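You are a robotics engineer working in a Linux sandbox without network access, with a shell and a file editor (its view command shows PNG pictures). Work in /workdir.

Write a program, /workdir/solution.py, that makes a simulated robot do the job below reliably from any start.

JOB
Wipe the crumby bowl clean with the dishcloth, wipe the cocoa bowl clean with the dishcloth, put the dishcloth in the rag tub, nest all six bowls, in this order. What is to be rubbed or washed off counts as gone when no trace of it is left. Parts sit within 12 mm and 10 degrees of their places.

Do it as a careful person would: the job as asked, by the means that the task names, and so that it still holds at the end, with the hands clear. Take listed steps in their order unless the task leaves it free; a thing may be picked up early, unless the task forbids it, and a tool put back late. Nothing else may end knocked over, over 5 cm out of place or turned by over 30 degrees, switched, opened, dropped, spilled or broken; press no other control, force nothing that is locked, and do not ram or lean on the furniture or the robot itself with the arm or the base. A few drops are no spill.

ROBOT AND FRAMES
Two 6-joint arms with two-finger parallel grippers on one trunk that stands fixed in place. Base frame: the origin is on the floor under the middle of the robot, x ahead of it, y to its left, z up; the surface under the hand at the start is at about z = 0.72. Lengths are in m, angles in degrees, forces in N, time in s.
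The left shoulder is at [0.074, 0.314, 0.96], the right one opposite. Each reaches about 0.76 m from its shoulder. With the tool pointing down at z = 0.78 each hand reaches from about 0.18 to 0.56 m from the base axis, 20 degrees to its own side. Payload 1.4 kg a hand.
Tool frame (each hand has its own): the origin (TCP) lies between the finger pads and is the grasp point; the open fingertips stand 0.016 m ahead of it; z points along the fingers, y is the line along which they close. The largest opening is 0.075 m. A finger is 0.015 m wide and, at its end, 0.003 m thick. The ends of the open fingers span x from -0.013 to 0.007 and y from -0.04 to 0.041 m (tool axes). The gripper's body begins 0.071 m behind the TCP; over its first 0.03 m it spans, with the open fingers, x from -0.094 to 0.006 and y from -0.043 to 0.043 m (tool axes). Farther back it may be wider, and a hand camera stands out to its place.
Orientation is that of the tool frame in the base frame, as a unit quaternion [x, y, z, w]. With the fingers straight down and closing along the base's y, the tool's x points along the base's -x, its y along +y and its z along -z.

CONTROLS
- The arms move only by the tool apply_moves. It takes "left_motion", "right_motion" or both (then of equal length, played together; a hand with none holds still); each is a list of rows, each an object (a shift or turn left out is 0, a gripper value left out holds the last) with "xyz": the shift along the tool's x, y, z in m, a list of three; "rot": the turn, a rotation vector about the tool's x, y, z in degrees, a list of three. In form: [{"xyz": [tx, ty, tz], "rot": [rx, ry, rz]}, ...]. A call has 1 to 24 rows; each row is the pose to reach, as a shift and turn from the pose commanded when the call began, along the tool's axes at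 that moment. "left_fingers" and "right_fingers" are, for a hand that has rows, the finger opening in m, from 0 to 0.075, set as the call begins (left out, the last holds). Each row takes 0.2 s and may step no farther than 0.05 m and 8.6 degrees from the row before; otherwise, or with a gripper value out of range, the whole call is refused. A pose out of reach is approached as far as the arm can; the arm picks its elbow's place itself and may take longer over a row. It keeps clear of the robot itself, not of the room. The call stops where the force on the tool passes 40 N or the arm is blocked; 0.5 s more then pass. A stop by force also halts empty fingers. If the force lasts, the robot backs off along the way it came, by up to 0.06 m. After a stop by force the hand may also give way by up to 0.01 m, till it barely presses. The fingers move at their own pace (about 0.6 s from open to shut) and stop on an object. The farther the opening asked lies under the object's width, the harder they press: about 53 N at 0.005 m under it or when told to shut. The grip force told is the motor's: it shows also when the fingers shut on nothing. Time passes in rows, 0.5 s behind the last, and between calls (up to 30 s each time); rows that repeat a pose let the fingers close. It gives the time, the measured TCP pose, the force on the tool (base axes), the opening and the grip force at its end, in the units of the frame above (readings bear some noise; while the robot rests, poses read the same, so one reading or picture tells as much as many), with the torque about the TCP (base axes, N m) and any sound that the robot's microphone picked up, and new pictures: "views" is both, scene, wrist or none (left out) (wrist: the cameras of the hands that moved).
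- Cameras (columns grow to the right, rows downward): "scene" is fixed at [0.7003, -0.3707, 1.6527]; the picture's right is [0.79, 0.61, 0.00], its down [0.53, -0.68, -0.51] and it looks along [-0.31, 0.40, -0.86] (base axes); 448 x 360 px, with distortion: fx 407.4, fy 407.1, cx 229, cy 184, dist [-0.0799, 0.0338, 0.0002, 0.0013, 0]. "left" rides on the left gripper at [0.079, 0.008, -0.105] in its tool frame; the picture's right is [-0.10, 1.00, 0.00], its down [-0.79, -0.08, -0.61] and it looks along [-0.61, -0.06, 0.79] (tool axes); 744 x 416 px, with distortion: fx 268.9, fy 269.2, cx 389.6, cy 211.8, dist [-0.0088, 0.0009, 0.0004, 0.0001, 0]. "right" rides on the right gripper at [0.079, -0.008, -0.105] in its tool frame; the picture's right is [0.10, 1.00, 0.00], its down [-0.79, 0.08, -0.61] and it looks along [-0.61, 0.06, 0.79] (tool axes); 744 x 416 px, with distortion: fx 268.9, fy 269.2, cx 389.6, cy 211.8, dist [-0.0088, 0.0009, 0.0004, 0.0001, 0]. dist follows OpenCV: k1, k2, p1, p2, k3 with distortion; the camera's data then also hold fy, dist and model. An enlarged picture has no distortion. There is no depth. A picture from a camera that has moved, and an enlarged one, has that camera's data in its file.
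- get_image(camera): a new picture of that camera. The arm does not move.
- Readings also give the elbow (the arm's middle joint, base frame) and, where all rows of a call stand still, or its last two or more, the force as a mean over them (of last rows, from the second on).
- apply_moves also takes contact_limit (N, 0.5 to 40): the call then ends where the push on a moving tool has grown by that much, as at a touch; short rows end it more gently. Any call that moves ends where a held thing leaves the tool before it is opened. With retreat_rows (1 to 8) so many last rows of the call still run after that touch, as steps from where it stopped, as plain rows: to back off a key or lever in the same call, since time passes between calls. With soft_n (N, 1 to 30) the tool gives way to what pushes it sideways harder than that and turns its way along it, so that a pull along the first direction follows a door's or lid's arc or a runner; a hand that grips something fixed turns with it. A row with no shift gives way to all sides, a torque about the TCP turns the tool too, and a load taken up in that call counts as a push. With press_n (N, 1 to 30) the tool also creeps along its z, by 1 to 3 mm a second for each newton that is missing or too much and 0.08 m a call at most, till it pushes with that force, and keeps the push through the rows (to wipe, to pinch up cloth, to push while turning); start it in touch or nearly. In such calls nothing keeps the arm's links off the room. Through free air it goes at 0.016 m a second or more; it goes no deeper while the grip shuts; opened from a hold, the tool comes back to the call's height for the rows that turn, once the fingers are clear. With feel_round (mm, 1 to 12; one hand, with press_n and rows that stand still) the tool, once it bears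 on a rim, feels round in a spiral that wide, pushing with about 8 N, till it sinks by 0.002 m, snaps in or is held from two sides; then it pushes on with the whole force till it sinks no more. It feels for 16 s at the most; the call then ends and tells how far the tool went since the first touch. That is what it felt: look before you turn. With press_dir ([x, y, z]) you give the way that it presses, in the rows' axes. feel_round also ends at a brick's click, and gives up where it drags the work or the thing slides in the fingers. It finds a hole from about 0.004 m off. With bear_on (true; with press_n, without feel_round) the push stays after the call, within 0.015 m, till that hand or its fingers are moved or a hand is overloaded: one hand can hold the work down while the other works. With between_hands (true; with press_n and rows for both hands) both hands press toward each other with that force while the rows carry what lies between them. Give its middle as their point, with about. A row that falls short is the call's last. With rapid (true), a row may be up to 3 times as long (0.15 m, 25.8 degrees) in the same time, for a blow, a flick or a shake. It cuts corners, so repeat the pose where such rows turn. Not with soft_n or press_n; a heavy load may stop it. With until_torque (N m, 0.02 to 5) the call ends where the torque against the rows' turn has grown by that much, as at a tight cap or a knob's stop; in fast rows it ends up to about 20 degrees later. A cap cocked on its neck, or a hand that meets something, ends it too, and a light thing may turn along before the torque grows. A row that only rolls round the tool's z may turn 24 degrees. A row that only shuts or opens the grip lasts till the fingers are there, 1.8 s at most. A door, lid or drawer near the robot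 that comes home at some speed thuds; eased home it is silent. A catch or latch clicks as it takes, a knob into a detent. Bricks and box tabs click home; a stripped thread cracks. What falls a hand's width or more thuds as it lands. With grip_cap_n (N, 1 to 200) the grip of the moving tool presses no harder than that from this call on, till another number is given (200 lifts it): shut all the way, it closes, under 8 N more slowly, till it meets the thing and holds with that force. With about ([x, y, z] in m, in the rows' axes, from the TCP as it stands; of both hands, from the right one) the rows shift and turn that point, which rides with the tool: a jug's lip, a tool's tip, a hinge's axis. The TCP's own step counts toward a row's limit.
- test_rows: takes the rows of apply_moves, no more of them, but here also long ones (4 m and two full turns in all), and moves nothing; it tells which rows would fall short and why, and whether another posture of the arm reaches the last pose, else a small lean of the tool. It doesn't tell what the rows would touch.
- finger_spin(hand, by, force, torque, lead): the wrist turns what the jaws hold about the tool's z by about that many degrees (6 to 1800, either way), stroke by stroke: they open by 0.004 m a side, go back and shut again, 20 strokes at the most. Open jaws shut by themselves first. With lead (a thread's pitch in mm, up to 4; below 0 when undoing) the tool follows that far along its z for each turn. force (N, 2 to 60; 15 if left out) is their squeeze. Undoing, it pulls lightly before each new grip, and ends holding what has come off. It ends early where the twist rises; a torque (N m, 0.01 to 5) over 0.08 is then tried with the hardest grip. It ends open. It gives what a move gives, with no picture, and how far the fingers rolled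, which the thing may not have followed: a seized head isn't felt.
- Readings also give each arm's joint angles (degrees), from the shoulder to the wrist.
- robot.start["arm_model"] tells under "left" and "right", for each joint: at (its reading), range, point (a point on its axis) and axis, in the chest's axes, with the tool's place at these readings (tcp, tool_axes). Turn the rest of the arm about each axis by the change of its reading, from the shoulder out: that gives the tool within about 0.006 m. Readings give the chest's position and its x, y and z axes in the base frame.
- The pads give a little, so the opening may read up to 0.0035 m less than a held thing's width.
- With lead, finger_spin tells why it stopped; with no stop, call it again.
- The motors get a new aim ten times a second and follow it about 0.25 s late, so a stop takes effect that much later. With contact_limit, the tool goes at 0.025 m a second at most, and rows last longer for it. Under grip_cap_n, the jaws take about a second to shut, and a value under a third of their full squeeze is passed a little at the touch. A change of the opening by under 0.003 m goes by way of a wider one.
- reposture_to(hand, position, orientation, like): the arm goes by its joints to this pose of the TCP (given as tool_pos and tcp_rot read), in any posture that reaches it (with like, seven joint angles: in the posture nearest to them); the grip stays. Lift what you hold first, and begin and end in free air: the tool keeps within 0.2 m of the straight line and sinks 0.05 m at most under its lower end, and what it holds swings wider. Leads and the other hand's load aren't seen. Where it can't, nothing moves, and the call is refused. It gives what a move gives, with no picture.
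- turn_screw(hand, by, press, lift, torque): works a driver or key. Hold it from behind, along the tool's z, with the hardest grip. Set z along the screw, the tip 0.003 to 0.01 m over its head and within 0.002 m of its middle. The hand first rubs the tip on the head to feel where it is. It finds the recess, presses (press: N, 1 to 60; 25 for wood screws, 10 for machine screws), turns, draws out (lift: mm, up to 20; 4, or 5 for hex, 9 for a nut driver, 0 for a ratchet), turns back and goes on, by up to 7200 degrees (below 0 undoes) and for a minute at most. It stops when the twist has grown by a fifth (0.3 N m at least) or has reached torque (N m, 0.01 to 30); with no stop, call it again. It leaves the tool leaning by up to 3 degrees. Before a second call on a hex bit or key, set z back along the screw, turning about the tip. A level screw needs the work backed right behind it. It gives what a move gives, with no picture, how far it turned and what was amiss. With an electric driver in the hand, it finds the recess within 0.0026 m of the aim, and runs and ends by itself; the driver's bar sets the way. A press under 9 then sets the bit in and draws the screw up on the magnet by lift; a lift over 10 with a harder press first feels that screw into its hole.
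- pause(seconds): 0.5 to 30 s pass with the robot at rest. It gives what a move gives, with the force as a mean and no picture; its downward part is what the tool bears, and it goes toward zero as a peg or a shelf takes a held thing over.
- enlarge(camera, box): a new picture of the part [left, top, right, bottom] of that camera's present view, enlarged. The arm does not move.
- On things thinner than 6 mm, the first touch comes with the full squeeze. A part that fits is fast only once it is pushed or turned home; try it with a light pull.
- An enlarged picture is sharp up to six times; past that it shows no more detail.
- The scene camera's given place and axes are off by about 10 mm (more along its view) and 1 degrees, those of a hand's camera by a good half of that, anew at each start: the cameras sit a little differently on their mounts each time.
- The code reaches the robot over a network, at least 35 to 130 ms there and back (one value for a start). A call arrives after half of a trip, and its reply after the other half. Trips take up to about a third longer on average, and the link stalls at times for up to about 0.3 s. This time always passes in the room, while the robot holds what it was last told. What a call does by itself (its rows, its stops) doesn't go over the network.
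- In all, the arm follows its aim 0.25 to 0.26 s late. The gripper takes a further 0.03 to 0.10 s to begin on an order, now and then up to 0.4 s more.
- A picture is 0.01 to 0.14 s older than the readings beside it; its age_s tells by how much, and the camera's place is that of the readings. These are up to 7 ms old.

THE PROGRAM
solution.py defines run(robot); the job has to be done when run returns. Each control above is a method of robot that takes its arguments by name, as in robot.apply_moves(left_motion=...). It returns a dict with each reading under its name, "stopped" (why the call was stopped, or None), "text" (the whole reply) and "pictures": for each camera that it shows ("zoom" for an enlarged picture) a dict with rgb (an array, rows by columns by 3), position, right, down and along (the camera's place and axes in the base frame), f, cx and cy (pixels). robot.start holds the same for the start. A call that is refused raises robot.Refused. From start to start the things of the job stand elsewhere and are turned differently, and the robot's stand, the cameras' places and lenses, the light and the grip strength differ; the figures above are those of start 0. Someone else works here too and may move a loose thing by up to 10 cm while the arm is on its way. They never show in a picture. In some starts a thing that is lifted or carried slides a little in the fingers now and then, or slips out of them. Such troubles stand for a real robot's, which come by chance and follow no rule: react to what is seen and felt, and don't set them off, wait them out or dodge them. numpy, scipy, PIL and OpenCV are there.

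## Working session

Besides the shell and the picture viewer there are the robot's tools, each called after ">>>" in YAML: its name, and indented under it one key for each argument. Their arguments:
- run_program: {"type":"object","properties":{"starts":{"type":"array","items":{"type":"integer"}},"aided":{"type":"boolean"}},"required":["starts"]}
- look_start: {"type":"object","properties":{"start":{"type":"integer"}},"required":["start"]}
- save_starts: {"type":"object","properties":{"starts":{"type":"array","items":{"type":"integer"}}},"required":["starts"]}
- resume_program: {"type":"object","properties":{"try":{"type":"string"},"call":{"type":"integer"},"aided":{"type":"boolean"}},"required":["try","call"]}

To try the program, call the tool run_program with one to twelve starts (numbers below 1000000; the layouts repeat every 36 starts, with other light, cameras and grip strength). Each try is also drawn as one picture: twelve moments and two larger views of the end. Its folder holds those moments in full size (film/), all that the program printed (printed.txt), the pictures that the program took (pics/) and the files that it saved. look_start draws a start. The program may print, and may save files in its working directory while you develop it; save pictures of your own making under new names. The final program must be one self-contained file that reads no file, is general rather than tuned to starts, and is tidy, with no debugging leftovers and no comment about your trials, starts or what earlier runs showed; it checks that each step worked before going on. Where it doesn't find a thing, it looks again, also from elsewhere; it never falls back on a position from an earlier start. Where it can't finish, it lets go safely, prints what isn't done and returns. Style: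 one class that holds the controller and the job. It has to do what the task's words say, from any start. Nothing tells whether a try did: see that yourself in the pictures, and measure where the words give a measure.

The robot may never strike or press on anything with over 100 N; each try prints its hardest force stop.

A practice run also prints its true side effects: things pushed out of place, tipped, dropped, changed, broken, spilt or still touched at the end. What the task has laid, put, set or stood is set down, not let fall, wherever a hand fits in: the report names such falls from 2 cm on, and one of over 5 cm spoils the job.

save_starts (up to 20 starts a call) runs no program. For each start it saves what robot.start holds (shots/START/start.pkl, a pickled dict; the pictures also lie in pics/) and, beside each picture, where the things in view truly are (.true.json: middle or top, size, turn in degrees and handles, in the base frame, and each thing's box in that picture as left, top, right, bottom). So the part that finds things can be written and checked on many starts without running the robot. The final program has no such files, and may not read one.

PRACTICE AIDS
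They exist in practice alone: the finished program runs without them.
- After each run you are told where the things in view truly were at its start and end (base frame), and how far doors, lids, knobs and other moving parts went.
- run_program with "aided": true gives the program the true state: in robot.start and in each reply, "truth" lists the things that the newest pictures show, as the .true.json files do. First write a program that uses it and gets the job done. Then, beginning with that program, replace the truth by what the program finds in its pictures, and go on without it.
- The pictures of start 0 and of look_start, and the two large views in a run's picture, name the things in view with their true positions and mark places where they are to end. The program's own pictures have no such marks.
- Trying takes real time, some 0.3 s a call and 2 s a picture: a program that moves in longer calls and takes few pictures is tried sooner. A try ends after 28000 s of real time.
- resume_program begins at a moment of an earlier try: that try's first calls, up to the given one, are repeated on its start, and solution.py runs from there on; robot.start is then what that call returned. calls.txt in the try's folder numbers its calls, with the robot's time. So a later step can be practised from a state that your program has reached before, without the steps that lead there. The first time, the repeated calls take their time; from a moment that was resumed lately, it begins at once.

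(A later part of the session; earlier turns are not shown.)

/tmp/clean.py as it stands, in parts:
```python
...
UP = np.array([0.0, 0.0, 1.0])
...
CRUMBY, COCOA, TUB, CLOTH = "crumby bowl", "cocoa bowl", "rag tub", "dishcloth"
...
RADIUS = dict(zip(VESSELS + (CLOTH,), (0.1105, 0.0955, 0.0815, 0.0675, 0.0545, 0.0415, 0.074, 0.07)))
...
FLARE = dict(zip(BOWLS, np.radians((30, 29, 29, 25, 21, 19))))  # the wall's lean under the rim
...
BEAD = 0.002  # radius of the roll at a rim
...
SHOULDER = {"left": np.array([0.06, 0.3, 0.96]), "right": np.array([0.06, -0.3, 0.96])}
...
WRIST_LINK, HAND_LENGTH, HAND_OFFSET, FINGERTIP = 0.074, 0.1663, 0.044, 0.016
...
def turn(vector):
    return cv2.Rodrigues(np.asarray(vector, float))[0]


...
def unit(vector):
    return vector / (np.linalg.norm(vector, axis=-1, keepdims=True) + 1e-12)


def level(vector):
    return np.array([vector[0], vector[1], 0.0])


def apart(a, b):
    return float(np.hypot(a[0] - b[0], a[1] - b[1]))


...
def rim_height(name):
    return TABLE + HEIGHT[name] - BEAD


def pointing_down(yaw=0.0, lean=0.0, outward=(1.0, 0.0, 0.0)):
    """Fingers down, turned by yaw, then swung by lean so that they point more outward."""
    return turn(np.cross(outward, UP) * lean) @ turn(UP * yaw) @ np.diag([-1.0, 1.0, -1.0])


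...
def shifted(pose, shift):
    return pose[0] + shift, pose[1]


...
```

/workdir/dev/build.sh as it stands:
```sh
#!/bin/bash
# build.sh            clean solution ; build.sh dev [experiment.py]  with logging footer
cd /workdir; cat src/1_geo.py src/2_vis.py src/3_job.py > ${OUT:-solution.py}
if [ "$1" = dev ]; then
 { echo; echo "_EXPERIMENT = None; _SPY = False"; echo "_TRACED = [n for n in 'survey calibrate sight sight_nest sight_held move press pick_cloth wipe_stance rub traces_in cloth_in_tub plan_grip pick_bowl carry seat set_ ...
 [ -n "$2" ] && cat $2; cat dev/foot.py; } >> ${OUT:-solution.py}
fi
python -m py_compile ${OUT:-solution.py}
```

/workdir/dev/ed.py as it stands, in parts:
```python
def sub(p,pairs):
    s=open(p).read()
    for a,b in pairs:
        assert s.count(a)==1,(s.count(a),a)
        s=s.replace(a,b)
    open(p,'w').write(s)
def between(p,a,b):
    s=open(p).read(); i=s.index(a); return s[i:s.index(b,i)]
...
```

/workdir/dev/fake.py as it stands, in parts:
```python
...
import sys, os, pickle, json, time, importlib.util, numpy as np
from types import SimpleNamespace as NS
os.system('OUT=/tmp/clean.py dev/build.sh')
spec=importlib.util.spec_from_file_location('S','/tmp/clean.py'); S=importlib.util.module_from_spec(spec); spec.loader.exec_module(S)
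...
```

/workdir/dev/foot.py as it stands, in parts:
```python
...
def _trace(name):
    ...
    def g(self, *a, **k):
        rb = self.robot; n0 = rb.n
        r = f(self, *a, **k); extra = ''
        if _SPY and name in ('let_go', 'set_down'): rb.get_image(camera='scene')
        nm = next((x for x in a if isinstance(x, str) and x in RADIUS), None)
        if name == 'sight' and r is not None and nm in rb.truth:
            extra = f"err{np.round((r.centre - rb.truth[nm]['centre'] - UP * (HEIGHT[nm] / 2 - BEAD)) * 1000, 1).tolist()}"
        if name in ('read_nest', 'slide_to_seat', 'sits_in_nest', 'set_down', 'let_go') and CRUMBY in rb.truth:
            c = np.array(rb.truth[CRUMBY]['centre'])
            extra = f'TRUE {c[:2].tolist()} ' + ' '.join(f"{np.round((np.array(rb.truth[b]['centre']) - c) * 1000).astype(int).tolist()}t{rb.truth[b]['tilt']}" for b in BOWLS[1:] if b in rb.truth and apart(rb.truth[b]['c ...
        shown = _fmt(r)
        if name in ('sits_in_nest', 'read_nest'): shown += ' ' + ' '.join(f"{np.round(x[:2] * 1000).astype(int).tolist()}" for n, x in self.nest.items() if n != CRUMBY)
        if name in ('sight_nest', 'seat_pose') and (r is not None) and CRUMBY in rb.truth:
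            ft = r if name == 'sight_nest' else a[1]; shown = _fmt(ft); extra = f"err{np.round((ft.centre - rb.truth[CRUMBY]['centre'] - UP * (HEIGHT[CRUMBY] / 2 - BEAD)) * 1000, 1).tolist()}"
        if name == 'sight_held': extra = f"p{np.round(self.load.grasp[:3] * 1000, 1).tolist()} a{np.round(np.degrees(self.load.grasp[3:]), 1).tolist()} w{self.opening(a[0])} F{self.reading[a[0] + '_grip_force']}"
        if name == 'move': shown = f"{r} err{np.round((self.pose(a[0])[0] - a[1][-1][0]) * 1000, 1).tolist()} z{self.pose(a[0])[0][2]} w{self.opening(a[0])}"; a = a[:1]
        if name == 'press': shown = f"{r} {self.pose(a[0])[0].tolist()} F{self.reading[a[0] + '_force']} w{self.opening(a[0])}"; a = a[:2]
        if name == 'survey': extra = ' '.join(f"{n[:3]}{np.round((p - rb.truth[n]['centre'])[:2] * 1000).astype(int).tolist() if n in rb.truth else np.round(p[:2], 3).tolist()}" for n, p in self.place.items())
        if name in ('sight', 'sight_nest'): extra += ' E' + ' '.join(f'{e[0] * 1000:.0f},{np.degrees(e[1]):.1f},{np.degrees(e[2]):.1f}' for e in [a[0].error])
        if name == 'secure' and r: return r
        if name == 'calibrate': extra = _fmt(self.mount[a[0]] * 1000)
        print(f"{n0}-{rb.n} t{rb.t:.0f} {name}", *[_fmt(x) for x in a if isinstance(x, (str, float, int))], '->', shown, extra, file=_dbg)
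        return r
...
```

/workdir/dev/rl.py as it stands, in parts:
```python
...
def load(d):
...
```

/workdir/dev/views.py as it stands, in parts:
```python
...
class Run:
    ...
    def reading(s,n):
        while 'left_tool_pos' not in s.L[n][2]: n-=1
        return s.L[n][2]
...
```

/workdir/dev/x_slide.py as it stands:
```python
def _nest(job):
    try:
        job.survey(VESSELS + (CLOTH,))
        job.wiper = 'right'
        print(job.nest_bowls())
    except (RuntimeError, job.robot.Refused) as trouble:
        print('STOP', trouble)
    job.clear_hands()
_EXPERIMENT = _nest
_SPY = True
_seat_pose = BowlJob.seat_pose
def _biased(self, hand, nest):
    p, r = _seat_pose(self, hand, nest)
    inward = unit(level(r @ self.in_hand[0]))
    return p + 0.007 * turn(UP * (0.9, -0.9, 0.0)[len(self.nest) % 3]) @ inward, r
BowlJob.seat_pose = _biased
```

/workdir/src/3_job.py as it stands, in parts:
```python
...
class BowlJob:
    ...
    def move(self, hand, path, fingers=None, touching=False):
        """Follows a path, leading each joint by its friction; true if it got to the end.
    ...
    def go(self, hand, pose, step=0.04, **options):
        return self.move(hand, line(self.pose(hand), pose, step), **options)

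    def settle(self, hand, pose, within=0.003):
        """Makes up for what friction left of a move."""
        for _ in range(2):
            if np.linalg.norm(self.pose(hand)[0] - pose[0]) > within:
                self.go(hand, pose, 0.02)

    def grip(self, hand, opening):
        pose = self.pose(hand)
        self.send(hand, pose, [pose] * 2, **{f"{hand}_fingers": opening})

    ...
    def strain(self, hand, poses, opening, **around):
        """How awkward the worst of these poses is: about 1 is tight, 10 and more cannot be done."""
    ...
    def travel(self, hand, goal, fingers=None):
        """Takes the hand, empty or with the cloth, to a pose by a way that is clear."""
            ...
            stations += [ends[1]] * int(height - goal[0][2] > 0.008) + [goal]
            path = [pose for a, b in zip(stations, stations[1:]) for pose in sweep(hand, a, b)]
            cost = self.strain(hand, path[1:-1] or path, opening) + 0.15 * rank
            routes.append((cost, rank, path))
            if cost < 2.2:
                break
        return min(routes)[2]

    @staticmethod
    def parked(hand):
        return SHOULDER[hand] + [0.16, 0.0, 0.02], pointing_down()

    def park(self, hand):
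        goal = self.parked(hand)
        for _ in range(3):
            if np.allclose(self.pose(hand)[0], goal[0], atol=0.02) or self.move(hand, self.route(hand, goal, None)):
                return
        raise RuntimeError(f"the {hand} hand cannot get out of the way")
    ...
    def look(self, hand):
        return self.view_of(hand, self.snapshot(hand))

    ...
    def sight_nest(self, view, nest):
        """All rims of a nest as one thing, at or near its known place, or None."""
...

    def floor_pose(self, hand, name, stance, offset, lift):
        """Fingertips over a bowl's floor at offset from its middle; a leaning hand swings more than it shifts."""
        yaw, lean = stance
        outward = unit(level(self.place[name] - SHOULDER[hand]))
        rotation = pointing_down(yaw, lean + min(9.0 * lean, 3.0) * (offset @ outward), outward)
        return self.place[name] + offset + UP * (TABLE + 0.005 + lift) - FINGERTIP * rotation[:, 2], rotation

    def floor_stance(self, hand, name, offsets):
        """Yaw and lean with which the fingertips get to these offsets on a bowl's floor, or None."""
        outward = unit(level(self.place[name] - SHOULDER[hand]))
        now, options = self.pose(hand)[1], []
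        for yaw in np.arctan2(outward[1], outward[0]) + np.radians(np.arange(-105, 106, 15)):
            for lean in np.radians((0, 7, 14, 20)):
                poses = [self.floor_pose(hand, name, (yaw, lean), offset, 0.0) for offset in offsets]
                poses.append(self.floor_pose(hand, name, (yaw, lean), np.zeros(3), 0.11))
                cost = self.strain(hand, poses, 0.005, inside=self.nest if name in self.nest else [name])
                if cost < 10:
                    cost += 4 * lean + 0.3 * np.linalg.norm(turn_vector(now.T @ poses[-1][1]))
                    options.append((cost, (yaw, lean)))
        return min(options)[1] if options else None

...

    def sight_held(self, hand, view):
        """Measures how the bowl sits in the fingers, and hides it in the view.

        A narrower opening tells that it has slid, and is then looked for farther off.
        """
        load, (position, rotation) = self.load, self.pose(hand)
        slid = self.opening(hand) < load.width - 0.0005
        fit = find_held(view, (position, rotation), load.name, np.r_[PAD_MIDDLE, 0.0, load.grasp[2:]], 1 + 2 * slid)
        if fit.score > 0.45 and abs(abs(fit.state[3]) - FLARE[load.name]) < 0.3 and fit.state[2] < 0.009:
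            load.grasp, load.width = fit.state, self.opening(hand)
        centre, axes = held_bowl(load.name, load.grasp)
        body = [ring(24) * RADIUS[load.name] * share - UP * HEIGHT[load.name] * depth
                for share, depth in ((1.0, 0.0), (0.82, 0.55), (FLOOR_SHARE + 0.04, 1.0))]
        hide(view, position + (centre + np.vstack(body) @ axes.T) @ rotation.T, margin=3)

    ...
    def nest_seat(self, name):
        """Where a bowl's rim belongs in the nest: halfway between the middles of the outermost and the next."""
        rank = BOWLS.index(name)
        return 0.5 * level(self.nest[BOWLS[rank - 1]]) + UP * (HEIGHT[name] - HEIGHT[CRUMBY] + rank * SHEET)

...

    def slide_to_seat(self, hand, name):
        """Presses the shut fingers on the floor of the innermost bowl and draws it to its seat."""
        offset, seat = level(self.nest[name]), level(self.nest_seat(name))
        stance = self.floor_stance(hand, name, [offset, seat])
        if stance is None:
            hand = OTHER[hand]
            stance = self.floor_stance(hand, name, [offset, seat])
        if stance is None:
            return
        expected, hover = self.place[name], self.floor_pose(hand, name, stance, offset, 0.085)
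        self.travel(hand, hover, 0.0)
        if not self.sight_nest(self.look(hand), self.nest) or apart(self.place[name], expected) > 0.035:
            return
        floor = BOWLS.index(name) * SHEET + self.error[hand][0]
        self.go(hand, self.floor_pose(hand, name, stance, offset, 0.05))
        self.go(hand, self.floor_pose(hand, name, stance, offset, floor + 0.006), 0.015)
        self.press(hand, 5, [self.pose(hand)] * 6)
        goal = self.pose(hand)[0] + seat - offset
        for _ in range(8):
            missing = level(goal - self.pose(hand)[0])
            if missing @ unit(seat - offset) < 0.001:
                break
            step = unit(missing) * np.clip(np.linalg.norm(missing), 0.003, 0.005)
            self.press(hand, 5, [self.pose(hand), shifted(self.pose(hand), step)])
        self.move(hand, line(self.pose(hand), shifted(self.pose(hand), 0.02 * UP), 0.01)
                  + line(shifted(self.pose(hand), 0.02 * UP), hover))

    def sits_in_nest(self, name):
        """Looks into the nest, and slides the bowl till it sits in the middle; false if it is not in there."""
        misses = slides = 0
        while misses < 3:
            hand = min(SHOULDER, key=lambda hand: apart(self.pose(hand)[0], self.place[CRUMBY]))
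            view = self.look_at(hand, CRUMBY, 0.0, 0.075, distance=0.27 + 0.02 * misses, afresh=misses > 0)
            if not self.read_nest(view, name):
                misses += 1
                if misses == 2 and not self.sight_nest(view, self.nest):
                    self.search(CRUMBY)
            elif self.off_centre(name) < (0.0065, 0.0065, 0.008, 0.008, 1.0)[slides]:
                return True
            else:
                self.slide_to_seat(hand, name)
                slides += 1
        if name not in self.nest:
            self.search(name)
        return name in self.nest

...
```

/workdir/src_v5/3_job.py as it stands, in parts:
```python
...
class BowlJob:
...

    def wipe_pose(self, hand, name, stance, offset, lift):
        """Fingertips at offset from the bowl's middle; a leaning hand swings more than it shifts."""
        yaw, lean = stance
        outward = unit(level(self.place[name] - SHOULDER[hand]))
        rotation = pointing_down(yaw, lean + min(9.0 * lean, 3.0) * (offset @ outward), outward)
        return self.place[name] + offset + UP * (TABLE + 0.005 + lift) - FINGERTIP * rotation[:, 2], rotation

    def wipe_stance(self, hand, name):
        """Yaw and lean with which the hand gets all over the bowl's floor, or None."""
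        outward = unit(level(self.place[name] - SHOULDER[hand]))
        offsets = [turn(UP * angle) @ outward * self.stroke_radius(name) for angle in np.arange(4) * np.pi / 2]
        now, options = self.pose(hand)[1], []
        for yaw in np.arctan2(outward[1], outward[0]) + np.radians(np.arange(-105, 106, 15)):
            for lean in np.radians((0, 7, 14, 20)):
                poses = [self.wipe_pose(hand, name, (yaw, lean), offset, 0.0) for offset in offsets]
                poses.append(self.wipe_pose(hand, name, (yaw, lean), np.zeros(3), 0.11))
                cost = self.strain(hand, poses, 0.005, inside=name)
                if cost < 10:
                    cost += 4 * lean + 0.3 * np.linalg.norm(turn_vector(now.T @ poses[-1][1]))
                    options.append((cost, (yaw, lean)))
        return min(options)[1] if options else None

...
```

```bash
cd /workdir; for s in 15 2 17; do echo == $s; grep "read_nest\|slide_to\|!!\|SOUND\|transfer\|put_aside\|search" runs/014_start$s/dbg.txt | cut -c1-210; done
```

```text
== 15
10-35 t52 transfer cocoa bowl -> True 
37-37 t53 read_nest cocoa bowl -> True [7, 8] TRUE [0.413, 0.092] [9, 9, 2]t2
37-51 t70 slide_to_seat right cocoa bowl -> None TRUE [0.413, 0.091] [-5, -4, -1]t0
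53-53 t71 read_nest cocoa bowl -> True [-6, -4] TRUE [0.413, 0.091] [-5, -4, -1]t0
53-61 t82 slide_to_seat right cocoa bowl -> None TRUE [0.413, 0.091] [1, 3, -1]t0
63-63 t84 read_nest cocoa bowl -> True [0, 3] TRUE [0.413, 0.091] [1, 3, -1]t0
63-89 t114 transfer large prep bowl -> True 
91-91 t116 read_nest large prep bowl -> True [0, 1] [7, -3] TRUE [0.413, 0.091] [0, 1, -1]t0 [9, -5, 2]t3
91-105 t133 slide_to_seat left large prep bowl -> None TRUE [0.413, 0.091] [0, 1, -1]t0 [6, -4, 1]t2
107-107 t134 read_nest large prep bowl -> True [0, 1] [5, -2] TRUE [0.413, 0.091] [0, 1, -1]t0 [6, -4, 1]t2
107-131 t164 transfer medium prep bowl -> True 
133-133 t166 read_nest medium prep bowl -> True [0, -1] [4, -3] [9, -4] TRUE [0.413, 0.091] [1, 1, -1]t0 [6, -1, -1]t0 [11, -2, -1]t0
133-147 t183 slide_to_seat left medium prep bowl -> None TRUE [0.413, 0.091] [1, 1, -1]t0 [3, 0, -1]t0 [-2, 4, -1]t0
149-149 t185 read_nest medium prep bowl -> True [1, -2] [2, -3] [-3, 0] TRUE [0.413, 0.091] [1, 1, -1]t0 [3, 0, -1]t0 [-2, 4, -1]t0
149-176 t216 transfer small prep bowl -> True 
178-178 t217 read_nest small prep bowl -> True [0, 1] [1, 0] [-3, 3] [3, 2] TRUE [0.413, 0.091] [1, 1, -1]t0 [3, 0, -1]t0 [-2, 3, -1]t0 [7, 2, 1]t4
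178-205 t251 transfer tiny prep bowl -> True 
207-207 t252 read_nest tiny prep bowl -> True [0, 0] [1, -1] [-1, 3] [4, 3] [2, -1] TRUE [0.413, 0.091] [1, 1, -1]t0 [3, 0, -1]t0 [1, 4, -1]t0 [6, 4, -1]t0 [4, 0, -1]t0
== 2
19-49 t85 transfer cocoa bowl -> True 
51-51 t87 read_nest cocoa bowl -> True [13, -7] TRUE [0.563, -0.01] [11, -3, 2]t2
51-65 t104 slide_to_seat right cocoa bowl -> None TRUE [0.563, -0.01] [2, 0, -1]t0
67-67 t106 read_nest cocoa bowl -> True [2, -3] TRUE [0.563, -0.01] [2, 0, -1]t0
67-97 t143 transfer large prep bowl -> True 
99-99 t144 read_nest large prep bowl -> True [0, -1] [8, -2] TRUE [0.563, -0.01] [3, -1, -1]t0 [13, -3, 2]t3
99-113 t161 slide_to_seat left large prep bowl -> None TRUE [0.559, -0.003] [4, 4, -1]t0 [8, 4, -1]t0
115-115 t163 read_nest large prep bowl -> True [2, 3] [6, 2] TRUE [0.559, -0.003] [4, 4, -1]t0 [8, 4, -1]t0
115-142 t195 transfer medium prep bowl -> True 
144-144 t197 read_nest medium prep bowl -> True [3, 5] [5, 5] [11, 5] TRUE [0.559, -0.003] [4, 4, -1]t0 [5, 4, -1]t0 [11, 4, -1]t0
144-158 t214 slide_to_seat left medium prep bowl -> None TRUE [0.559, -0.003] [2, 4, -1]t0 [-2, 5, -1]t0 [-8, 5, -1]t0
160-160 t216 read_nest medium prep bowl -> True [2, 5] [-2, 6] [-8, 7] TRUE [0.559, -0.003] [2, 4, -1]t0 [-2, 5, -1]t0 [-8, 5, -1]t0
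160-167 t226 slide_to_seat left medium prep bowl -> None TRUE [0.559, -0.003] [2, 4, -1]t0 [-2, 5, -1]t0 [-1, 0, -1]t0
169-169 t228 read_nest medium prep bowl -> True [2, 5] [-2, 6] [-1, 2] TRUE [0.559, -0.003] [2, 4, -1]t0 [-2, 5, -1]t0 [-1, 0, -1]t0
169-197 t260 transfer small prep bowl -> True 
199-199 t262 read_nest small prep bowl -> True [2, 5] [-2, 6] [-3, 1] [3, -4] TRUE [0.559, -0.003] [2, 4, -1]t0 [-2, 5, -1]t0 [-3, -1, -1]t0 [4, -6, 1]t4
199-213 t279 slide_to_seat left small prep bowl -> None TRUE [0.559, -0.003] [2, 4, -1]t0 [-2, 4, -1]t0 [-3, -1, -1]t0 [-7, 3, -1]t0
215-215 t281 read_nest small prep bowl -> True [2, 5] [-2, 6] [-3, 1] [-7, 4] TRUE [0.559, -0.003] [2, 4, -1]t0 [-2, 4, -1]t0 [-3, -1, -1]t0 [-7, 3, -1]t0
215-222 t292 slide_to_seat left small prep bowl -> None TRUE [0.559, -0.003] [2, 4, -1]t0 [-2, 4, -1]t0 [-3, -1, -1]t0 [1, -3, -1]t0
224-224 t294 read_nest small prep bowl -> True [2, 5] [-2, 6] [-2, 1] [1, -1] TRUE [0.559, -0.003] [2, 4, -1]t0 [-2, 4, -1]t0 [-3, -1, -1]t0 [1, -3, -1]t0
224-251 t327 transfer tiny prep bowl -> True 
253-253 t328 read_nest tiny prep bowl -> True [0, 4] [-4, 5] [-5, 1] [-1, -2] [2, 2] TRUE [0.559, -0.003] [2, 4, -1]t0 [-2, 4, -1]t0 [-2, -1, -1]t0 [1, -3, -1]t0 [5, 1, -1]t0
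== 17
19-45 t84 transfer cocoa bowl -> True 
47-47 t86 read_nest cocoa bowl -> True [7, 3] TRUE [0.413, -0.059] [11, 5, 2]t2
47-61 t103 slide_to_seat right cocoa bowl -> None TRUE [0.413, -0.059] [10, 5, 1]t2
63-63 t104 read_nest cocoa bowl -> True [7, 3] TRUE [0.413, -0.059] [10, 5, 1]t2
63-77 t122 slide_to_seat right cocoa bowl -> None TRUE [0.413, -0.059] [10, 4, 1]t2
79-79 t123 read_nest cocoa bowl -> True [6, 3] TRUE [0.413, -0.059] [10, 4, 1]t2
79-107 t157 transfer large prep bowl -> True 
109-109 t161 read_nest large prep bowl -> True [5, -2] [2, -11] TRUE [0.414, -0.059] [6, 0, -1]t0 [3, -10, 2]t3
109-122 t177 slide_to_seat left large prep bowl -> None TRUE [0.414, -0.059] [6, 1, -1]t0 [5, 6, -1]t0
124-124 t178 read_nest large prep bowl -> True [4, 0] [3, 4] TRUE [0.414, -0.059] [6, 1, -1]t0 [5, 6, -1]t0
124-150 t208 transfer medium prep bowl -> True 
152-152 t210 read_nest medium prep bowl -> True [4, 0] [5, 3] [8, -1] TRUE [0.414, -0.059] [5, 1, -1]t0 [6, 4, -1]t0 [10, 0, -1]t0
152-166 t228 slide_to_seat left medium prep bowl -> None TRUE [0.414, -0.059] [5, 2, -1]t0 [3, 6, -1]t0 [-1, 9, -1]t0
168-168 t230 read_nest medium prep bowl -> True [4, 0] [2, 5] [-2, 7] TRUE [0.414, -0.059] [5, 2, -1]t0 [3, 6, -1]t0 [-1, 9, -1]t0
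168-176 t240 slide_to_seat left medium prep bowl -> None TRUE [0.414, -0.059] [5, 2, -1]t0 [3, 6, -1]t0 [3, 4, -1]t0
178-178 t242 read_nest medium prep bowl -> True [4, 0] [2, 5] [2, 3] TRUE [0.414, -0.059] [5, 2, -1]t0 [3, 6, -1]t0 [3, 4, -1]t0
178-204 t275 transfer small prep bowl -> True 
206-206 t278 read_nest small prep bowl -> True [5, 2] [3, 6] [3, 4] [6, 1] TRUE [0.414, -0.059] [5, 2, -1]t0 [3, 6, -1]t0 [2, 2, -1]t0 [6, 0, -1]t0
206-234 t314 transfer tiny prep bowl -> True 
236-236 t316 read_nest tiny prep bowl -> True [-3, -1] [-5, 4] [-7, 1] [-6, 0] [-8, 3] TRUE [0.418, -0.074] [-1, 2, -1]t0 [-2, 6, -1]t0 [-4, 3, -1]t0 [-3, 3, -1]t0 [-5, 7, -1]t0
236-246 t330 slide_to_seat right tiny prep bowl -> None TRUE [0.418, -0.074] [-1, 2, -1]t0 [-2, 6, -1]t0 [-4, 3, -1]t0 [-2, 3, -1]t0 [3, 3, -1]t0
248-248 t332 read_nest tiny prep bowl -> True [-3, 0] [-5, 5] [-7, 2] [-5, 1] [-1, 2] TRUE [0.418, -0.074] [-1, 2, -1]t0 [-2, 6, -1]t0 [-4, 3, -1]t0 [-2, 3, -1]t0 [3, 3, -1]t0
```

```bash
cd /workdir && cat > dev/t_slide.py <<'E'
import sys; sys.path.insert(0,'dev')
from views import *
for run in sys.argv[1:]:
    R=Run(run)
    for line in R.dbg:
        m=re.match(r'(\d+)-(\d+) \S+ slide_to_seat (\w+) (\w+)',line)
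        if not m: continue
        print(run,line[:60]); h=m[3]; p0=None
        for n in range(int(m[1])+3,int(m[2])+1):
            nm,k,r=R.L[n]
            if nm!='apply_moves': continue
            p=np.array(r[h+'_tool_pos']); q=Rot.from_quat(R.reading(n-1)[h+'_tcp_rot']); Rn=Rot.from_quat(r[h+'_tcp_rot']); tip=p+Rn.apply([0,0,.016])
            if p0 is None and 'press_n' in k: p0=tip
            if p0 is None: continue
            print('  ',n,'P' if 'press_n' in k else '-',np.round(q.apply(k[h+'_motion'][-1]['xyz'])*1000,1),'tip',np.round((tip-p0)*1000,1),'z',round(tip[2],4),'F',r[h+'_force'],[f'{a}:{b}' for a,b in r.items() if 'press' in a or 'creep' in a])
E
OMP_NUM_THREADS=1 python dev/t_slide.py 014_start15 014_start17 | cut -c1-150; python - <<'E'
import sys; sys.path.insert(0,'/workdir/dev')
import os; os.chdir('/workdir')
from rl import *
L=load('014_start17'); print(L[55][2]['text'])
E
```

```text
014_start15 37-51 t70 slide_to_seat right cocoa bowl -> None TRUE [0.413
   42 P [0. 0. 0.] tip [0. 0. 0.] z 0.7224 F [-1.7, -1.3, 2.1] []
   43 P [-3.3 -3.7  0. ] tip [-0.2 -0.1 -0.2] z 0.7222 F [3.2, 3.2, 4.8] []
   44 P [-3.3 -3.8 -0. ] tip [-0.2 -0.2 -0.4] z 0.7219 F [3.2, 2.7, 4.8] []
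   45 P [-3.3 -3.7 -0. ] tip [-0.2 -0.5 -0.8] z 0.7216 F [3.4, 3.1, 5.3] []
   46 P [-3.4 -3.7  0. ] tip [-0.4 -0.4 -1.1] z 0.7213 F [5.9, 4.5, 3.9] []
   47 P [-3.3 -3.8 -0. ] tip [ 0.  -1.  -1.7] z 0.7207 F [4.6, 3.5, 4.8] []
   48 P [-3.6 -3.5 -0. ] tip [ 0.  -1.3 -2. ] z 0.7204 F [3.5, 4.2, 5.1] []
   49 P [-3.7 -3.4 -0. ] tip [-0.5 -1.1 -2.3] z 0.7201 F [4.0, 3.8, 4.6] []
   50 P [-3.5 -3.6 -0. ] tip [-0.5 -1.8 -2.8] z 0.7195 F [4.4, 4.3, 4.1] []
   51 - [-11.3  -4.3  96.2] tip [-30.8 -26.6  73.5] z 0.7959 F [-6.6, -5.9, 0.3] []
014_start15 53-61 t82 slide_to_seat right cocoa bowl -> None TRUE [0.413
   58 P [0. 0. 0.] tip [0. 0. 0.] z 0.72 F [-0.3, 0.1, 5.1] []
   59 P [4.3 2.6 0. ] tip [ 3.   3.8 -0.5] z 0.7195 F [-8.7, -7.9, 7.6] []
   60 P [ 3.5  0.3 -0. ] tip [ 8.5  6.9 -0.7] z 0.7193 F [-5.6, -4.7, 6.4] []
   61 - [-12.7 -12.3 108. ] tip [-6.  -7.1 80.8] z 0.8008 F [-4.4, -4.5, -1.0] []
014_start15 91-105 t133 slide_to_seat left large prep bowl -> None TRUE 
   96 P [0. 0. 0.] tip [0. 0. 0.] z 0.7278 F [-1.2, 0.5, 4.9] []
   97 P [-4.4  2.3 -0. ] tip [-0.2 -0.1  0. ] z 0.7278 F [4.9, -3.5, 7.4] []
   98 P [-4.4  2.4  0. ] tip [ 0.2 -0.1 -0.2] z 0.7276 F [4.0, -2.4, 6.9] []
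   99 P [-4.4  2.3 -0. ] tip [-0.1 -0.2 -0.4] z 0.7274 F [4.8, -3.0, 7.4] []
   100 P [-4.4  2.4 -0. ] tip [-0.6 -0.2 -0.8] z 0.727 F [4.9, -2.4, 7.8] []
   101 P [-4.3  2.6 -0. ] tip [-0.4  0.3 -0.9] z 0.7269 F [4.4, -2.8, 7.9] []
   102 P [-4.5  2.2  0. ] tip [-0.9  0.2 -1. ] z 0.7268 F [4.8, -2.9, 7.3] []
   103 P [-4.4  2.5  0. ] tip [-1.4  0.8 -1.1] z 0.7267 F [4.0, -2.2, 8.4] []
   104 P [-3.9  1.9  0. ] tip [-2.1  1.  -1.3] z 0.7265 F [5.3, -3.2, 6.9] []
   105 - [ 0.8  4.6 91.6] tip [-26.5  16.9  76.3] z 0.8041 F [-4.0, 3.0, 0.5] []
014_start15 133-147 t183 slide_to_seat left medium prep bowl -> None TRU
   138 P [0. 0. 0.] tip [0. 0. 0.] z 0.7269 F [1.4, 0.3, 3.8] []
   139 P [-4.7  1.7 -0. ] tip [-0.1  0.2 -0.3] z 0.7266 F [2.9, -0.8, 7.6] []
   140 P [-4.7  1.6  0. ] tip [-0.6 -0.2 -0.3] z 0.7266 F [3.9, -1.3, 7.7] []
   141 P [-4.6  1.9 -0. ] tip [-0.8  0.1 -0.7] z 0.7262 F [4.6, -0.8, 8.5] []
   142 P [-4.7  1.7 -0. ] tip [-0.8 -0.1 -0.8] z 0.7261 F [5.4, -1.1, 5.9] []
   143 P [-4.6  1.9 -0. ] tip [-1.2 -0.  -1.1] z 0.7258 F [3.7, -1.0, 6.6] []
   144 P [-4.6  1.9 -0. ] tip [-1.5 -0.  -1.2] z 0.7257 F [4.4, -1.3, 6.8] []
   145 P [-4.4  1.9 -0. ] tip [-2.4  0.2 -1.7] z 0.7252 F [3.7, -1.3, 6.9] []
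   146 P [-3.3  1.6  0. ] tip [-2.3  0.9 -1.9] z 0.725 F [3.7, -1.5, 6.2] []
   147 - [  3.   -1.2 102.9] tip [-30.   14.4  71.1] z 0.798 F [-2.3, 0.2, -2.4] []
014_start17 47-61 t103 slide_to_seat right cocoa bowl -> None TRUE [0.41
   52 P [0. 0. 0.] tip [0. 0. 0.] z 0.7271 F [-1.5, -1.2, 4.5] []
   53 P [-4.5 -2.1 -0. ] tip [-0.2 -0.1  0. ] z 0.7271 F [4.5, 3.1, 5.5] []
   54 P [-4.5 -2.1 -0. ] tip [-0.5 -0.1 -0.2] z 0.7269 F [4.1, 3.9, 6.8] []
   55 P [-4.5 -2.2 -0. ] tip [-0.8 -0.1 -0.4] z 0.7267 F [4.1, 3.1, 6.7] []
   56 P [-4.5 -2.2  0. ] tip [-1.1 -0.1 -0.5] z 0.7266 F [7.1, 4.4, 6.9] []
   57 P [-4.4 -2.3  0. ] tip [-1.4  0.1 -0.9] z 0.7262 F [5.2, 1.8, 7.3] []
   58 P [-4.3 -2.6  0. ] tip [-1.8 -0.4 -0.9] z 0.7262 F [4.7, 2.6, 6.5] []
   59 P [-4.3 -2.3 -0. ] tip [-2.3 -0.5 -0.9] z 0.7262 F [5.7, 3.2, 6.6] []
   60 P [-3.6 -2.1 -0. ] tip [-3.1 -0.6 -1.3] z 0.7258 F [5.0, 3.2, 6.9] []
   61 - [-2.5 -0.5 91.4] tip [-28.5 -16.8  74.5] z 0.8016 F [-4.3, -2.6, 0.3] []
014_start17 63-77 t122 slide_to_seat right cocoa bowl -> None TRUE [0.41
   68 P [0. 0. 0.] tip [0. 0. 0.] z 0.727 F [-2.6, -0.8, 4.5] []
   69 P [-4.6 -1.9 -0. ] tip [-0.2 -0.   0. ] z 0.727 F [4.5, 2.7, 6.0] []
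   70 P [-4.6 -1.9  0. ] tip [-0.6  0.4 -0.2] z 0.7268 F [4.7, 2.9, 6.9] []
   71 P [-4.4 -2.3  0. ] tip [-0.7  0.3 -0.4] z 0.7266 F [4.8, 1.8, 7.2] []
   72 P [-4.5 -2.2  0. ] tip [-1.2  0.4 -0.7] z 0.7263 F [4.1, 3.1, 7.3] []
   73 P [-4.3 -2.5  0. ] tip [-1.8  0.6 -0.6] z 0.7264 F [4.6, 2.6, 7.9] []
   74 P [-3.9 -2.7  0. ] tip [-1.8 -0.  -0.8] z 0.7262 F [4.7, 2.8, 7.0] []
   75 P [-3.7 -2.  -0. ] tip [-2.7  0.2 -1. ] z 0.726 F [4.5, 3.0, 7.6] []
   76 P [-2.6 -2.1  0. ] tip [-2.8 -0.2 -1.1] z 0.7259 F [5.2, 3.3, 6.8] []
   77 - [-3.8  1.9 91. ] tip [-29.9 -16.5  71. ] z 0.798 F [-7.8, -5.9, 0.6] []
014_start17 109-122 t177 slide_to_seat left large prep bowl -> None TRUE
   114 P [0. 0. 0.] tip [0. 0. 0.] z 0.7276 F [-3.3, 2.0, 4.1] []
   115 P [0. 5. 0.] tip [0.8 0.4 0. ] z 0.7276 F [5.0, -4.3, 5.7] []
   116 P [-0.4  5.  -0. ] tip [ 1.   0.6 -0.5] z 0.7271 F [3.5, -2.7, 7.0] []
   117 P [-0.5  5.   0. ] tip [ 0.9  1.  -0.9] z 0.7267 F [-1.2, -2.5, 5.0] []
   118 P [-0.5  5.   0. ] tip [ 1.1  1.  -1.1] z 0.7265 F [2.4, -4.7, 6.2] []
   119 P [-0.6  5.   0. ] tip [ 1.3  1.6 -0.8] z 0.7268 F [4.1, -5.9, 5.8] []
   120 P [-0.7  4.9  0. ] tip [ 1.3  1.8 -1.4] z 0.7262 F [1.1, -5.8, 5.5] []
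   121 P [-0.8  4.9  0. ] tip [ 5.  10.1 -2.8] z 0.7248 F [2.6, -3.4, 4.8] []
   122 - [ -5.8 -12.8  90.7] tip [-6.6 15.6 68.2] z 0.7958 F [-2.3, 4.0, 1.4] []
014_start17 152-166 t228 slide_to_seat left medium prep bowl -> None TRU
   157 P [0. 0. 0.] tip [0. 0. 0.] z 0.7279 F [-2.8, 1.9, 6.5] []
   158 P [-4.5  2.1 -0. ] tip [-0.3 -0.1  0.1] z 0.728 F [3.6, -3.5, 5.8] []
   159 P [-4.5  2.3  0. ] tip [-1.  -0.6 -0.5] z 0.7274 F [4.2, -2.7, 7.6] []
   160 P [-4.   2.8  0. ] tip [-1.2 -0.8 -0.7] z 0.7272 F [5.1, -3.5, 6.7] []
   161 P [-3.6  2.8 -0. ] tip [-1.7 -1.  -1. ] z 0.7269 F [3.8, -2.4, 7.1] []
   162 P [-2.9  2.8  0. ] tip [-1.3 -0.2 -1.3] z 0.7266 F [4.5, -3.0, 6.8] []
   163 P [-3.1  1.9  0. ] tip [-1.9 -0.8 -1.4] z 0.7265 F [5.1, -4.2, 7.0] []
   164 P [-2.4  2.3  0. ] tip [-2.  -0.4 -1.7] z 0.7262 F [3.2, -3.0, 6.8] []
   165 P [-2.3  1.9  0. ] tip [-1.9 -0.  -1.5] z 0.7264 F [6.8, -4.6, 5.6] []
   166 - [ 0.5  1.  88.7] tip [-21.4  17.5  64.8] z 0.7927 F [-7.7, 6.7, -0.2] []
014_start17 168-176 t240 slide_to_seat left medium prep bowl -> None TRU
   173 P [0. 0. 0.] tip [0. 0. 0.] z 0.7277 F [-3.2, 2.4, 4.7] []
   174 P [ 3. -4.  0.] tip [ 2.7 -3.1 -0.2] z 0.7275 F [-6.8, 5.4, 4.9] []
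   175 P [ 1.3 -2.7 -0. ] tip [ 3.5 -5.5 -0.2] z 0.7275 F [-4.7, 4.0, 6.9] []
   176 - [-1.000e-01  3.800e+00  1.033e+02] tip [-2.2 -0.2 71.5] z 0.7992 F [-4.0, 4.1, -1.5] []
014_start17 236-246 t330 slide_to_seat right tiny prep bowl -> None TRUE
   241 P [0. 0. 0.] tip [0. 0. 0.] z 0.7337 F [-2.4, -0.7, 3.7] []
   242 P [ 4.2 -2.8 -0. ] tip [ 0.6 -0.8 -0.2] z 0.7335 F [-4.2, -1.0, 4.9] []
   243 P [ 4.3 -2.5 -0. ] tip [ 1.1 -1.2 -0.3] z 0.7334 F [-6.5, -1.2, 6.9] []
   244 P [ 3.6 -2.1  0. ] tip [ 4.1 -2.2 -0.3] z 0.7334 F [-7.1, -2.4, 4.9] []
   245 P [ 1.6 -2.5  0. ] tip [ 5.6 -3.3 -0.4] z 0.7333 F [-6.7, -1.2, 7.7] []
   246 - [-7.2  4.9 95.4] tip [ 1.4 -6.4 65.4] z 0.7991 F [7.0, 3.5, -1.7] []
time: 96.1
left_tool_pos: [0.2229, 0.3005, 0.98]
left_tcp_rot: [0.002, 1.0, 0.0, -0.003]
left_force: [1.4, 0.4, 0.5]
left_torque: [-0.02, -0.04, 0.03]
left_gripper_width: 0.0748
left_grip_force: 0.1
left_joint angles: [0.0, -14.0, 0.0, 116.9, 77.4, 90.0, -0.2]
left_elbow: [0.0174, 0.2993, 1.215]
right_tool_pos: [0.422, -0.0599, 0.7427]
right_tcp_rot: [-0.163, 0.986, 0.009, 0.02]
right_force: [4.1, 3.1, 6.7]
right_torque: [-0.04, 0.02, 0.0]
right_gripper_width: 0.0002
right_grip_force: 44.7
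right_joint angles: [32.2, 57.7, 0.0, 73.6, 46.2, 90.0, 13.4]
right_elbow: [0.2664, -0.1716, 1.102]
right joints allow a turn about the tool's z of: [100.0, -130.0]
chest position: [0.0, -0.0001, 0.9599]
chest axes: [[1.0, 0.0, 0.0001], [0.0, 1.0, 0.0], [-0.0001, 0.0, 1.0]]
```

```bash
cd /workdir && python - <<'E'
import sys; sys.path.insert(0,'/workdir/dev')
from rl import *
for run,h,a,b in (('014_start17','right',50,62),('014_start17','left',112,123),('014_start17','left',171,177),('014_start15','right',56,62)):
    L=load(run); print(run)
    for n in range(a,b):
        r=L[n][2]; print(n,r['time'],r[h+'_tool_pos'],r[h+'_joint angles'],r[h+'_force'],r[h+'_torque'])
E
```

```text
014_start17
50 89.9 [0.4209, -0.0599, 0.7891] [32.3, 56.0, 0.0, 66.0, 58.6, 90.1, 13.3] [-3.5, -1.0, 0.6] [-0.02, 0.08, -0.06]
51 91.2 [0.4229, -0.059, 0.7533] [32.2, 59.5, 0.0, 67.8, 52.8, 89.9, 13.4] [2.7, 3.6, -1.0] [-0.07, 0.09, -0.05]
52 93.0 [0.4234, -0.0594, 0.7431] [32.2, 60.7, 0.0, 68.0, 51.5, 90.0, 13.4] [-1.5, -1.2, 4.5] [-0.05, -0.05, -0.04]
53 94.0 [0.4231, -0.0596, 0.7431] [32.2, 60.0, 0.0, 69.2, 50.4, 90.0, 13.4] [4.5, 3.1, 5.5] [-0.07, 0.03, -0.03]
54 95.1 [0.4225, -0.0597, 0.7429] [32.2, 58.8, 0.0, 71.5, 48.3, 90.0, 13.5] [4.1, 3.9, 6.8] [-0.06, 0.04, -0.02]
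55 96.1 [0.422, -0.0599, 0.7427] [32.2, 57.7, 0.0, 73.6, 46.2, 90.0, 13.4] [4.1, 3.1, 6.7] [-0.04, 0.02, 0.0]
56 97.3 [0.4215, -0.06, 0.7426] [32.2, 56.6, 0.0, 75.6, 44.3, 90.0, 13.4] [7.1, 4.4, 6.9] [-0.09, 0.02, -0.01]
57 98.3 [0.4209, -0.0599, 0.7422] [32.3, 55.7, 0.0, 77.4, 42.6, 90.0, 13.4] [5.2, 1.8, 7.3] [-0.04, 0.0, -0.03]
58 99.4 [0.4203, -0.0606, 0.7421] [32.3, 54.7, 0.0, 79.4, 40.7, 90.0, 13.4] [4.7, 2.6, 6.5] [-0.03, -0.01, -0.02]
59 100.4 [0.4196, -0.0608, 0.7421] [32.3, 53.6, 0.0, 81.5, 38.6, 89.9, 13.4] [5.7, 3.2, 6.6] [-0.01, -0.01, 0.01]
60 101.4 [0.4187, -0.061, 0.7417] [32.3, 52.9, 0.0, 82.8, 37.4, 89.9, 13.4] [5.0, 3.2, 6.9] [-0.03, -0.04, 0.03]
61 103.1 [0.3966, -0.0751, 0.8175] [32.3, 54.3, 0.0, 64.2, 69.0, 90.0, 13.6] [-4.3, -2.6, 0.3] [0.08, -0.08, -0.05]
014_start17
112 164.8 [0.4173, -0.0601, 0.7878] [40.4, 62.3, 0.0, 54.0, 64.4, 90.1, 101.0] [-5.2, 3.3, 0.8] [0.02, 0.0, 0.0]
113 166.0 [0.4177, -0.0574, 0.7511] [40.1, 64.2, 0.0, 58.9, 56.9, 90.1, 100.9] [0.2, -1.2, 1.5] [0.05, 0.05, 0.02]
114 167.9 [0.4182, -0.0579, 0.7436] [40.1, 64.9, 0.0, 59.2, 55.7, 90.1, 100.9] [-3.3, 2.0, 4.1] [0.03, 0.0, 0.05]
115 168.9 [0.4191, -0.0572, 0.7436] [39.7, 64.7, 0.0, 59.9, 54.9, 89.2, 100.3] [5.0, -4.3, 5.7] [0.05, 0.03, 0.07]
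116 170.0 [0.4192, -0.0567, 0.7431] [39.4, 63.7, 0.0, 62.1, 52.8, 88.6, 100.1] [3.5, -2.7, 7.0] [0.08, -0.03, 0.07]
117 171.0 [0.4191, -0.0561, 0.7427] [39.2, 63.1, 0.0, 63.7, 51.3, 87.9, 99.6] [-1.2, -2.5, 5.0] [0.06, 0.0, 0.09]
118 172.0 [0.4193, -0.0558, 0.7425] [38.9, 62.5, 0.0, 65.1, 49.7, 87.3, 99.2] [2.4, -4.7, 6.2] [0.07, -0.03, 0.04]
119 173.1 [0.4193, -0.0549, 0.7427] [38.6, 61.6, 0.0, 67.2, 47.6, 86.7, 98.7] [4.1, -5.9, 5.8] [0.1, -0.02, 0.06]
120 174.1 [0.4193, -0.0545, 0.7421] [38.4, 61.0, 0.0, 68.7, 46.1, 86.2, 98.4] [1.1, -5.8, 5.5] [0.04, -0.07, 0.09]
121 175.2 [0.423, -0.0462, 0.7407] [37.4, 60.4, 0.0, 70.3, 44.9, 86.2, 97.9] [2.6, -3.4, 4.8] [-0.06, -0.01, 0.07]
122 176.8 [0.412, -0.0439, 0.8117] [40.6, 61.6, 0.0, 49.2, 73.9, 93.7, 101.4] [-2.3, 4.0, 1.4] [-0.11, -0.02, -0.04]
014_start17
171 233.5 [0.4131, -0.044, 0.7858] [39.2, 58.6, 0.0, 61.7, 60.5, 90.0, 99.3] [4.2, -4.0, 0.4] [0.08, 0.04, 0.05]
172 234.8 [0.414, -0.0455, 0.754] [39.3, 61.2, 0.0, 64.1, 54.8, 90.1, 99.6] [-2.1, 2.7, 1.1] [0.03, 0.02, -0.06]
173 236.6 [0.414, -0.0457, 0.7437] [39.3, 62.3, 0.0, 64.5, 53.3, 90.1, 99.6] [-3.2, 2.4, 4.7] [0.06, 0.0, -0.01]
174 237.6 [0.4167, -0.0487, 0.7435] [39.3, 63.3, 0.0, 62.5, 54.1, 89.9, 99.6] [-6.8, 5.4, 4.9] [0.0, -0.09, 0.0]
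175 238.7 [0.4175, -0.0511, 0.7435] [39.5, 63.8, 0.0, 61.6, 54.5, 89.9, 99.7] [-4.7, 4.0, 6.9] [0.04, -0.07, 0.01]
176 240.5 [0.4119, -0.046, 0.8152] [39.5, 56.2, 0.0, 59.2, 65.1, 90.0, 99.6] [-4.0, 4.1, -1.5] [-0.11, -0.05, -0.04]
014_start15
56 75.6 [0.4141, 0.0773, 0.7882] [41.8, 57.1, 0.0, 64.6, 52.1, 89.5, 100.5] [-0.4, 0.0, 2.2] [-0.12, 0.02, 0.06]
57 76.8 [0.4164, 0.0791, 0.7465] [41.8, 62.1, 0.0, 65.0, 46.9, 89.5, 100.3] [0.0, -0.7, 1.3] [-0.04, 0.05, -0.05]
58 78.6 [0.4171, 0.0793, 0.7359] [41.8, 63.2, 0.0, 65.2, 45.3, 89.5, 100.3] [-0.3, 0.1, 5.1] [-0.09, 0.02, -0.05]
59 79.6 [0.4201, 0.083, 0.7354] [41.8, 64.2, 0.0, 63.4, 45.8, 89.4, 100.2] [-8.7, -7.9, 7.6] [0.01, -0.09, -0.06]
60 80.6 [0.4255, 0.086, 0.7352] [41.7, 65.3, 0.0, 61.3, 46.2, 89.3, 100.1] [-5.6, -4.7, 6.4] [-0.02, -0.11, -0.08]
61 82.2 [0.4113, 0.0724, 0.8167] [41.7, 54.6, 0.0, 62.5, 57.7, 89.7, 100.1] [-4.4, -4.5, -1.0] [0.12, -0.04, 0.06]
```

```bash
cd /workdir
PYTHONPATH=dev python - <<'E'
from ed import *
old=open('src_v5/3_job.py').read()
i=old.index("    def wipe_pose(self"); orig=old[i:old.index("    @staticmethod\n    def stroke_radius")].replace("inside=name)","inside=[name])")
sub(J,[(between(J,"    def floor_pose(self","    @staticmethod\n    def stroke_radius"),orig),
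(between(J,"    def slide_to_seat(self","    def sits_in_nest"),
'''    def nudge(self, name):
        """Lowers the shut fingers into the innermost bowl and opens them till one has pushed it to its seat."""
        seat, flare, expected, options = self.nest_seat(name), FLARE[name], self.place[name], []
        way, opening = unit(level(seat - self.nest[name])), 2 * apart(seat, self.nest[name]) + 0.018
        wall = seat + way * (RADIUS[name] - 2 * BEAD) - 0.012 * (UP + np.tan(flare) * way)
        for hand, side, lean in product(SHOULDER, (1, -1), np.radians((0, 8, 16, 24))):
            outward = unit(level(expected - SHOULDER[hand]))
            rotation = pointing_down(np.arctan2(way[1], way[0]) - side * np.pi / 2, lean, outward)
            tip = np.array([-0.003, side * (opening / 2 + 0.003), FINGERTIP])
            pose = expected + UP * rim_height(CRUMBY) + wall - rotation @ tip, rotation
            cost = self.strain(hand, [pose, shifted(pose, 0.075 * UP)], 0.0, inside=self.nest) + 4 * lean
            options.append((cost + 2 * apart(self.pose(hand)[0], expected), len(options), hand, tip, pose))
        cost, _, hand, tip, pose = min(options)
        if cost > 12:
            return
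        self.travel(hand, shifted(pose, 0.075 * UP), 0.0)
        nest = self.sight_nest(self.look(hand), self.nest)
        if nest is None or apart(nest.centre, expected) > 0.035:
            return
        error, normal = turn([*nest.tilt, 0.0]), np.cos(flare) * way - np.sin(flare) * UP
        pose = nest.centre + wall - pose[1] @ tip, error.T @ pose[1]
        if self.move(hand, line(self.pose(hand), shifted(pose, 0.035 * UP)) + line(shifted(pose, 0.035 * UP), pose, 0.012)):
            self.settle(hand, pose, 0.005)
            position, rotation = self.pose(hand)
            gap = (nest.centre + wall - position - error @ rotation @ tip) @ normal
            opening += 2 * gap / abs(error @ rotation[:, 1] @ normal)
            self.grip(hand, float(np.clip(opening, 0.004, min(0.075, 1.4 * RADIUS[name]))))
            self.grip(hand, 0.0)
        self.go(hand, shifted(self.pose(hand), 0.07 * UP), 0.025)

'''),
("                self.slide_to_seat(hand, name)\n                slides += 1\n","                self.nudge(name)\n                nudges += 1\n"),
("misses = slides = 0","misses = nudges = 0"),
("< (0.0065, 0.0065, 0.008, 0.008, 1.0)[slides]:","< 0.006 + 0.0007 * nudges or nudges == 4:"),
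("and slides the bowl till","and nudges the bowl till"),
])
s=open(J).read().replace('self.floor_pose(','self.wipe_pose('); open(J,'w').write(s)
sub(G,[("from types import","from itertools import product\nfrom types import")])
sub('dev/fake.py',[(between('dev/fake.py',"    def floor_stance","    def sight_held"),"""    def nudge(s,n):
        c=s.robot.calls; super().nudge(n); s.robot.ev.append('n' if s.robot.calls>c else 'NONE')
""")])
sub('dev/foot.py',[("'slide_to_seat'","'nudge'")])
sub('dev/build.sh',[("slide_to_seat","nudge")])
E
(OMP_NUM_THREADS=1 timeout 550 python dev/fake.py 0 1 2 7 8 9 10 15 17 23 24 31 | cut -c1-260); dev/build.sh dev dev/x_slide.py
```

```text
0 cpu10 t241/49 n163 p66 free3.2  gap23  w20 Lr w0 Lr tub26/0.020 r29 n l29 n l25 n l21 n l19 n 
1 cpu8 t271/48 n173 p66 free2.3  gap27  w14 Lr w0 Lr tub38/0.056 r29 n l29 n l25 n l21 n r19 n 
2 cpu8 t265/49 n169 p66 free1.0 t_bowls>sits_in_nest>look_at>travel>move gap27  w14 Lr w0 Lr tub44/0.020 r29 n l29 n l45 n l21 n r19 n 
7 cpu11 t316/48 n207 p78 free6.0  gap29  l29 larg->[0.4  0.39] l19 tiny->[0.54 0.33] r30 crum->[0.42 0.16] w20 Lr w0 Lr tub38/0.032 r29 n l29 n l25 n l21 n l19 n 
8 cpu13 t295/48 n202 p78 free6.0  gap45  l29 larg->[0.56 0.32] l19 tiny->[0.39 0.26] l30 crum->[0.49 0.1 ] w20 Lr w0 Lr tub38/0.032 r29 n l29 n l45 n l21 n l19 n 
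9 cpu9 t265/48 n164 p65 free2.2  gap28  w20 Lr w0 Lr tub38/0.032 r29 NONE l29 n l25 n l21 n l19 n 
10 cpu9 t240/50 n164 p65 free6.0  gap15  w0 Lr w0 Lr tub10/0.020 r29 n l29 n l25 n l21 n l19 n 
15 cpu8 t244/50 n165 p65 free6.0  gap13  w7 Lr w0 Lr tub10/0.020 r29 n l29 n l25 n l21 n l19 n 
17 cpu10 t257/50 n169 p65 free6.0  gap8  w0 Lr w0 Lr tub10/0.020 r29 n l29 n l25 n l21 n r19 n 
23 cpu10 t238/49 n163 p65 free4.0  gap25  w7 Lr w0 Lr tub10/0.020 r29 n l29 n l25 n l21 n l19 n 
24 cpu12 t308/49 n205 p78 free6.0  gap29  l29 larg->[0.48 0.38] l19 tiny->[0.57 0.52] l30 crum->[0.42 0.16] w20 Lr w0 Lr tub32/0.020 r29 n l29 n l25 n l21 n l19 n 
31 cpu11 t240/50 n162 p65 free5.2  gap20  w0 Lr w0 Lr tub10/0.020 r29 n l29 n l25 n l21 n l19 n 
```

```bash
cd /workdir && sed -i 's/np.radians((0, 8, 16, 24))):$/np.radians((0, 8, 16, 24, 32))):/' src/3_job.py && grep -n "product(" src/3_job.py && dev/build.sh dev dev/x_slide.py
```

```text
1009:        for hand, side, lean in product(SHOULDER, (1, -1), np.radians((0, 8, 16, 24, 32))):
```

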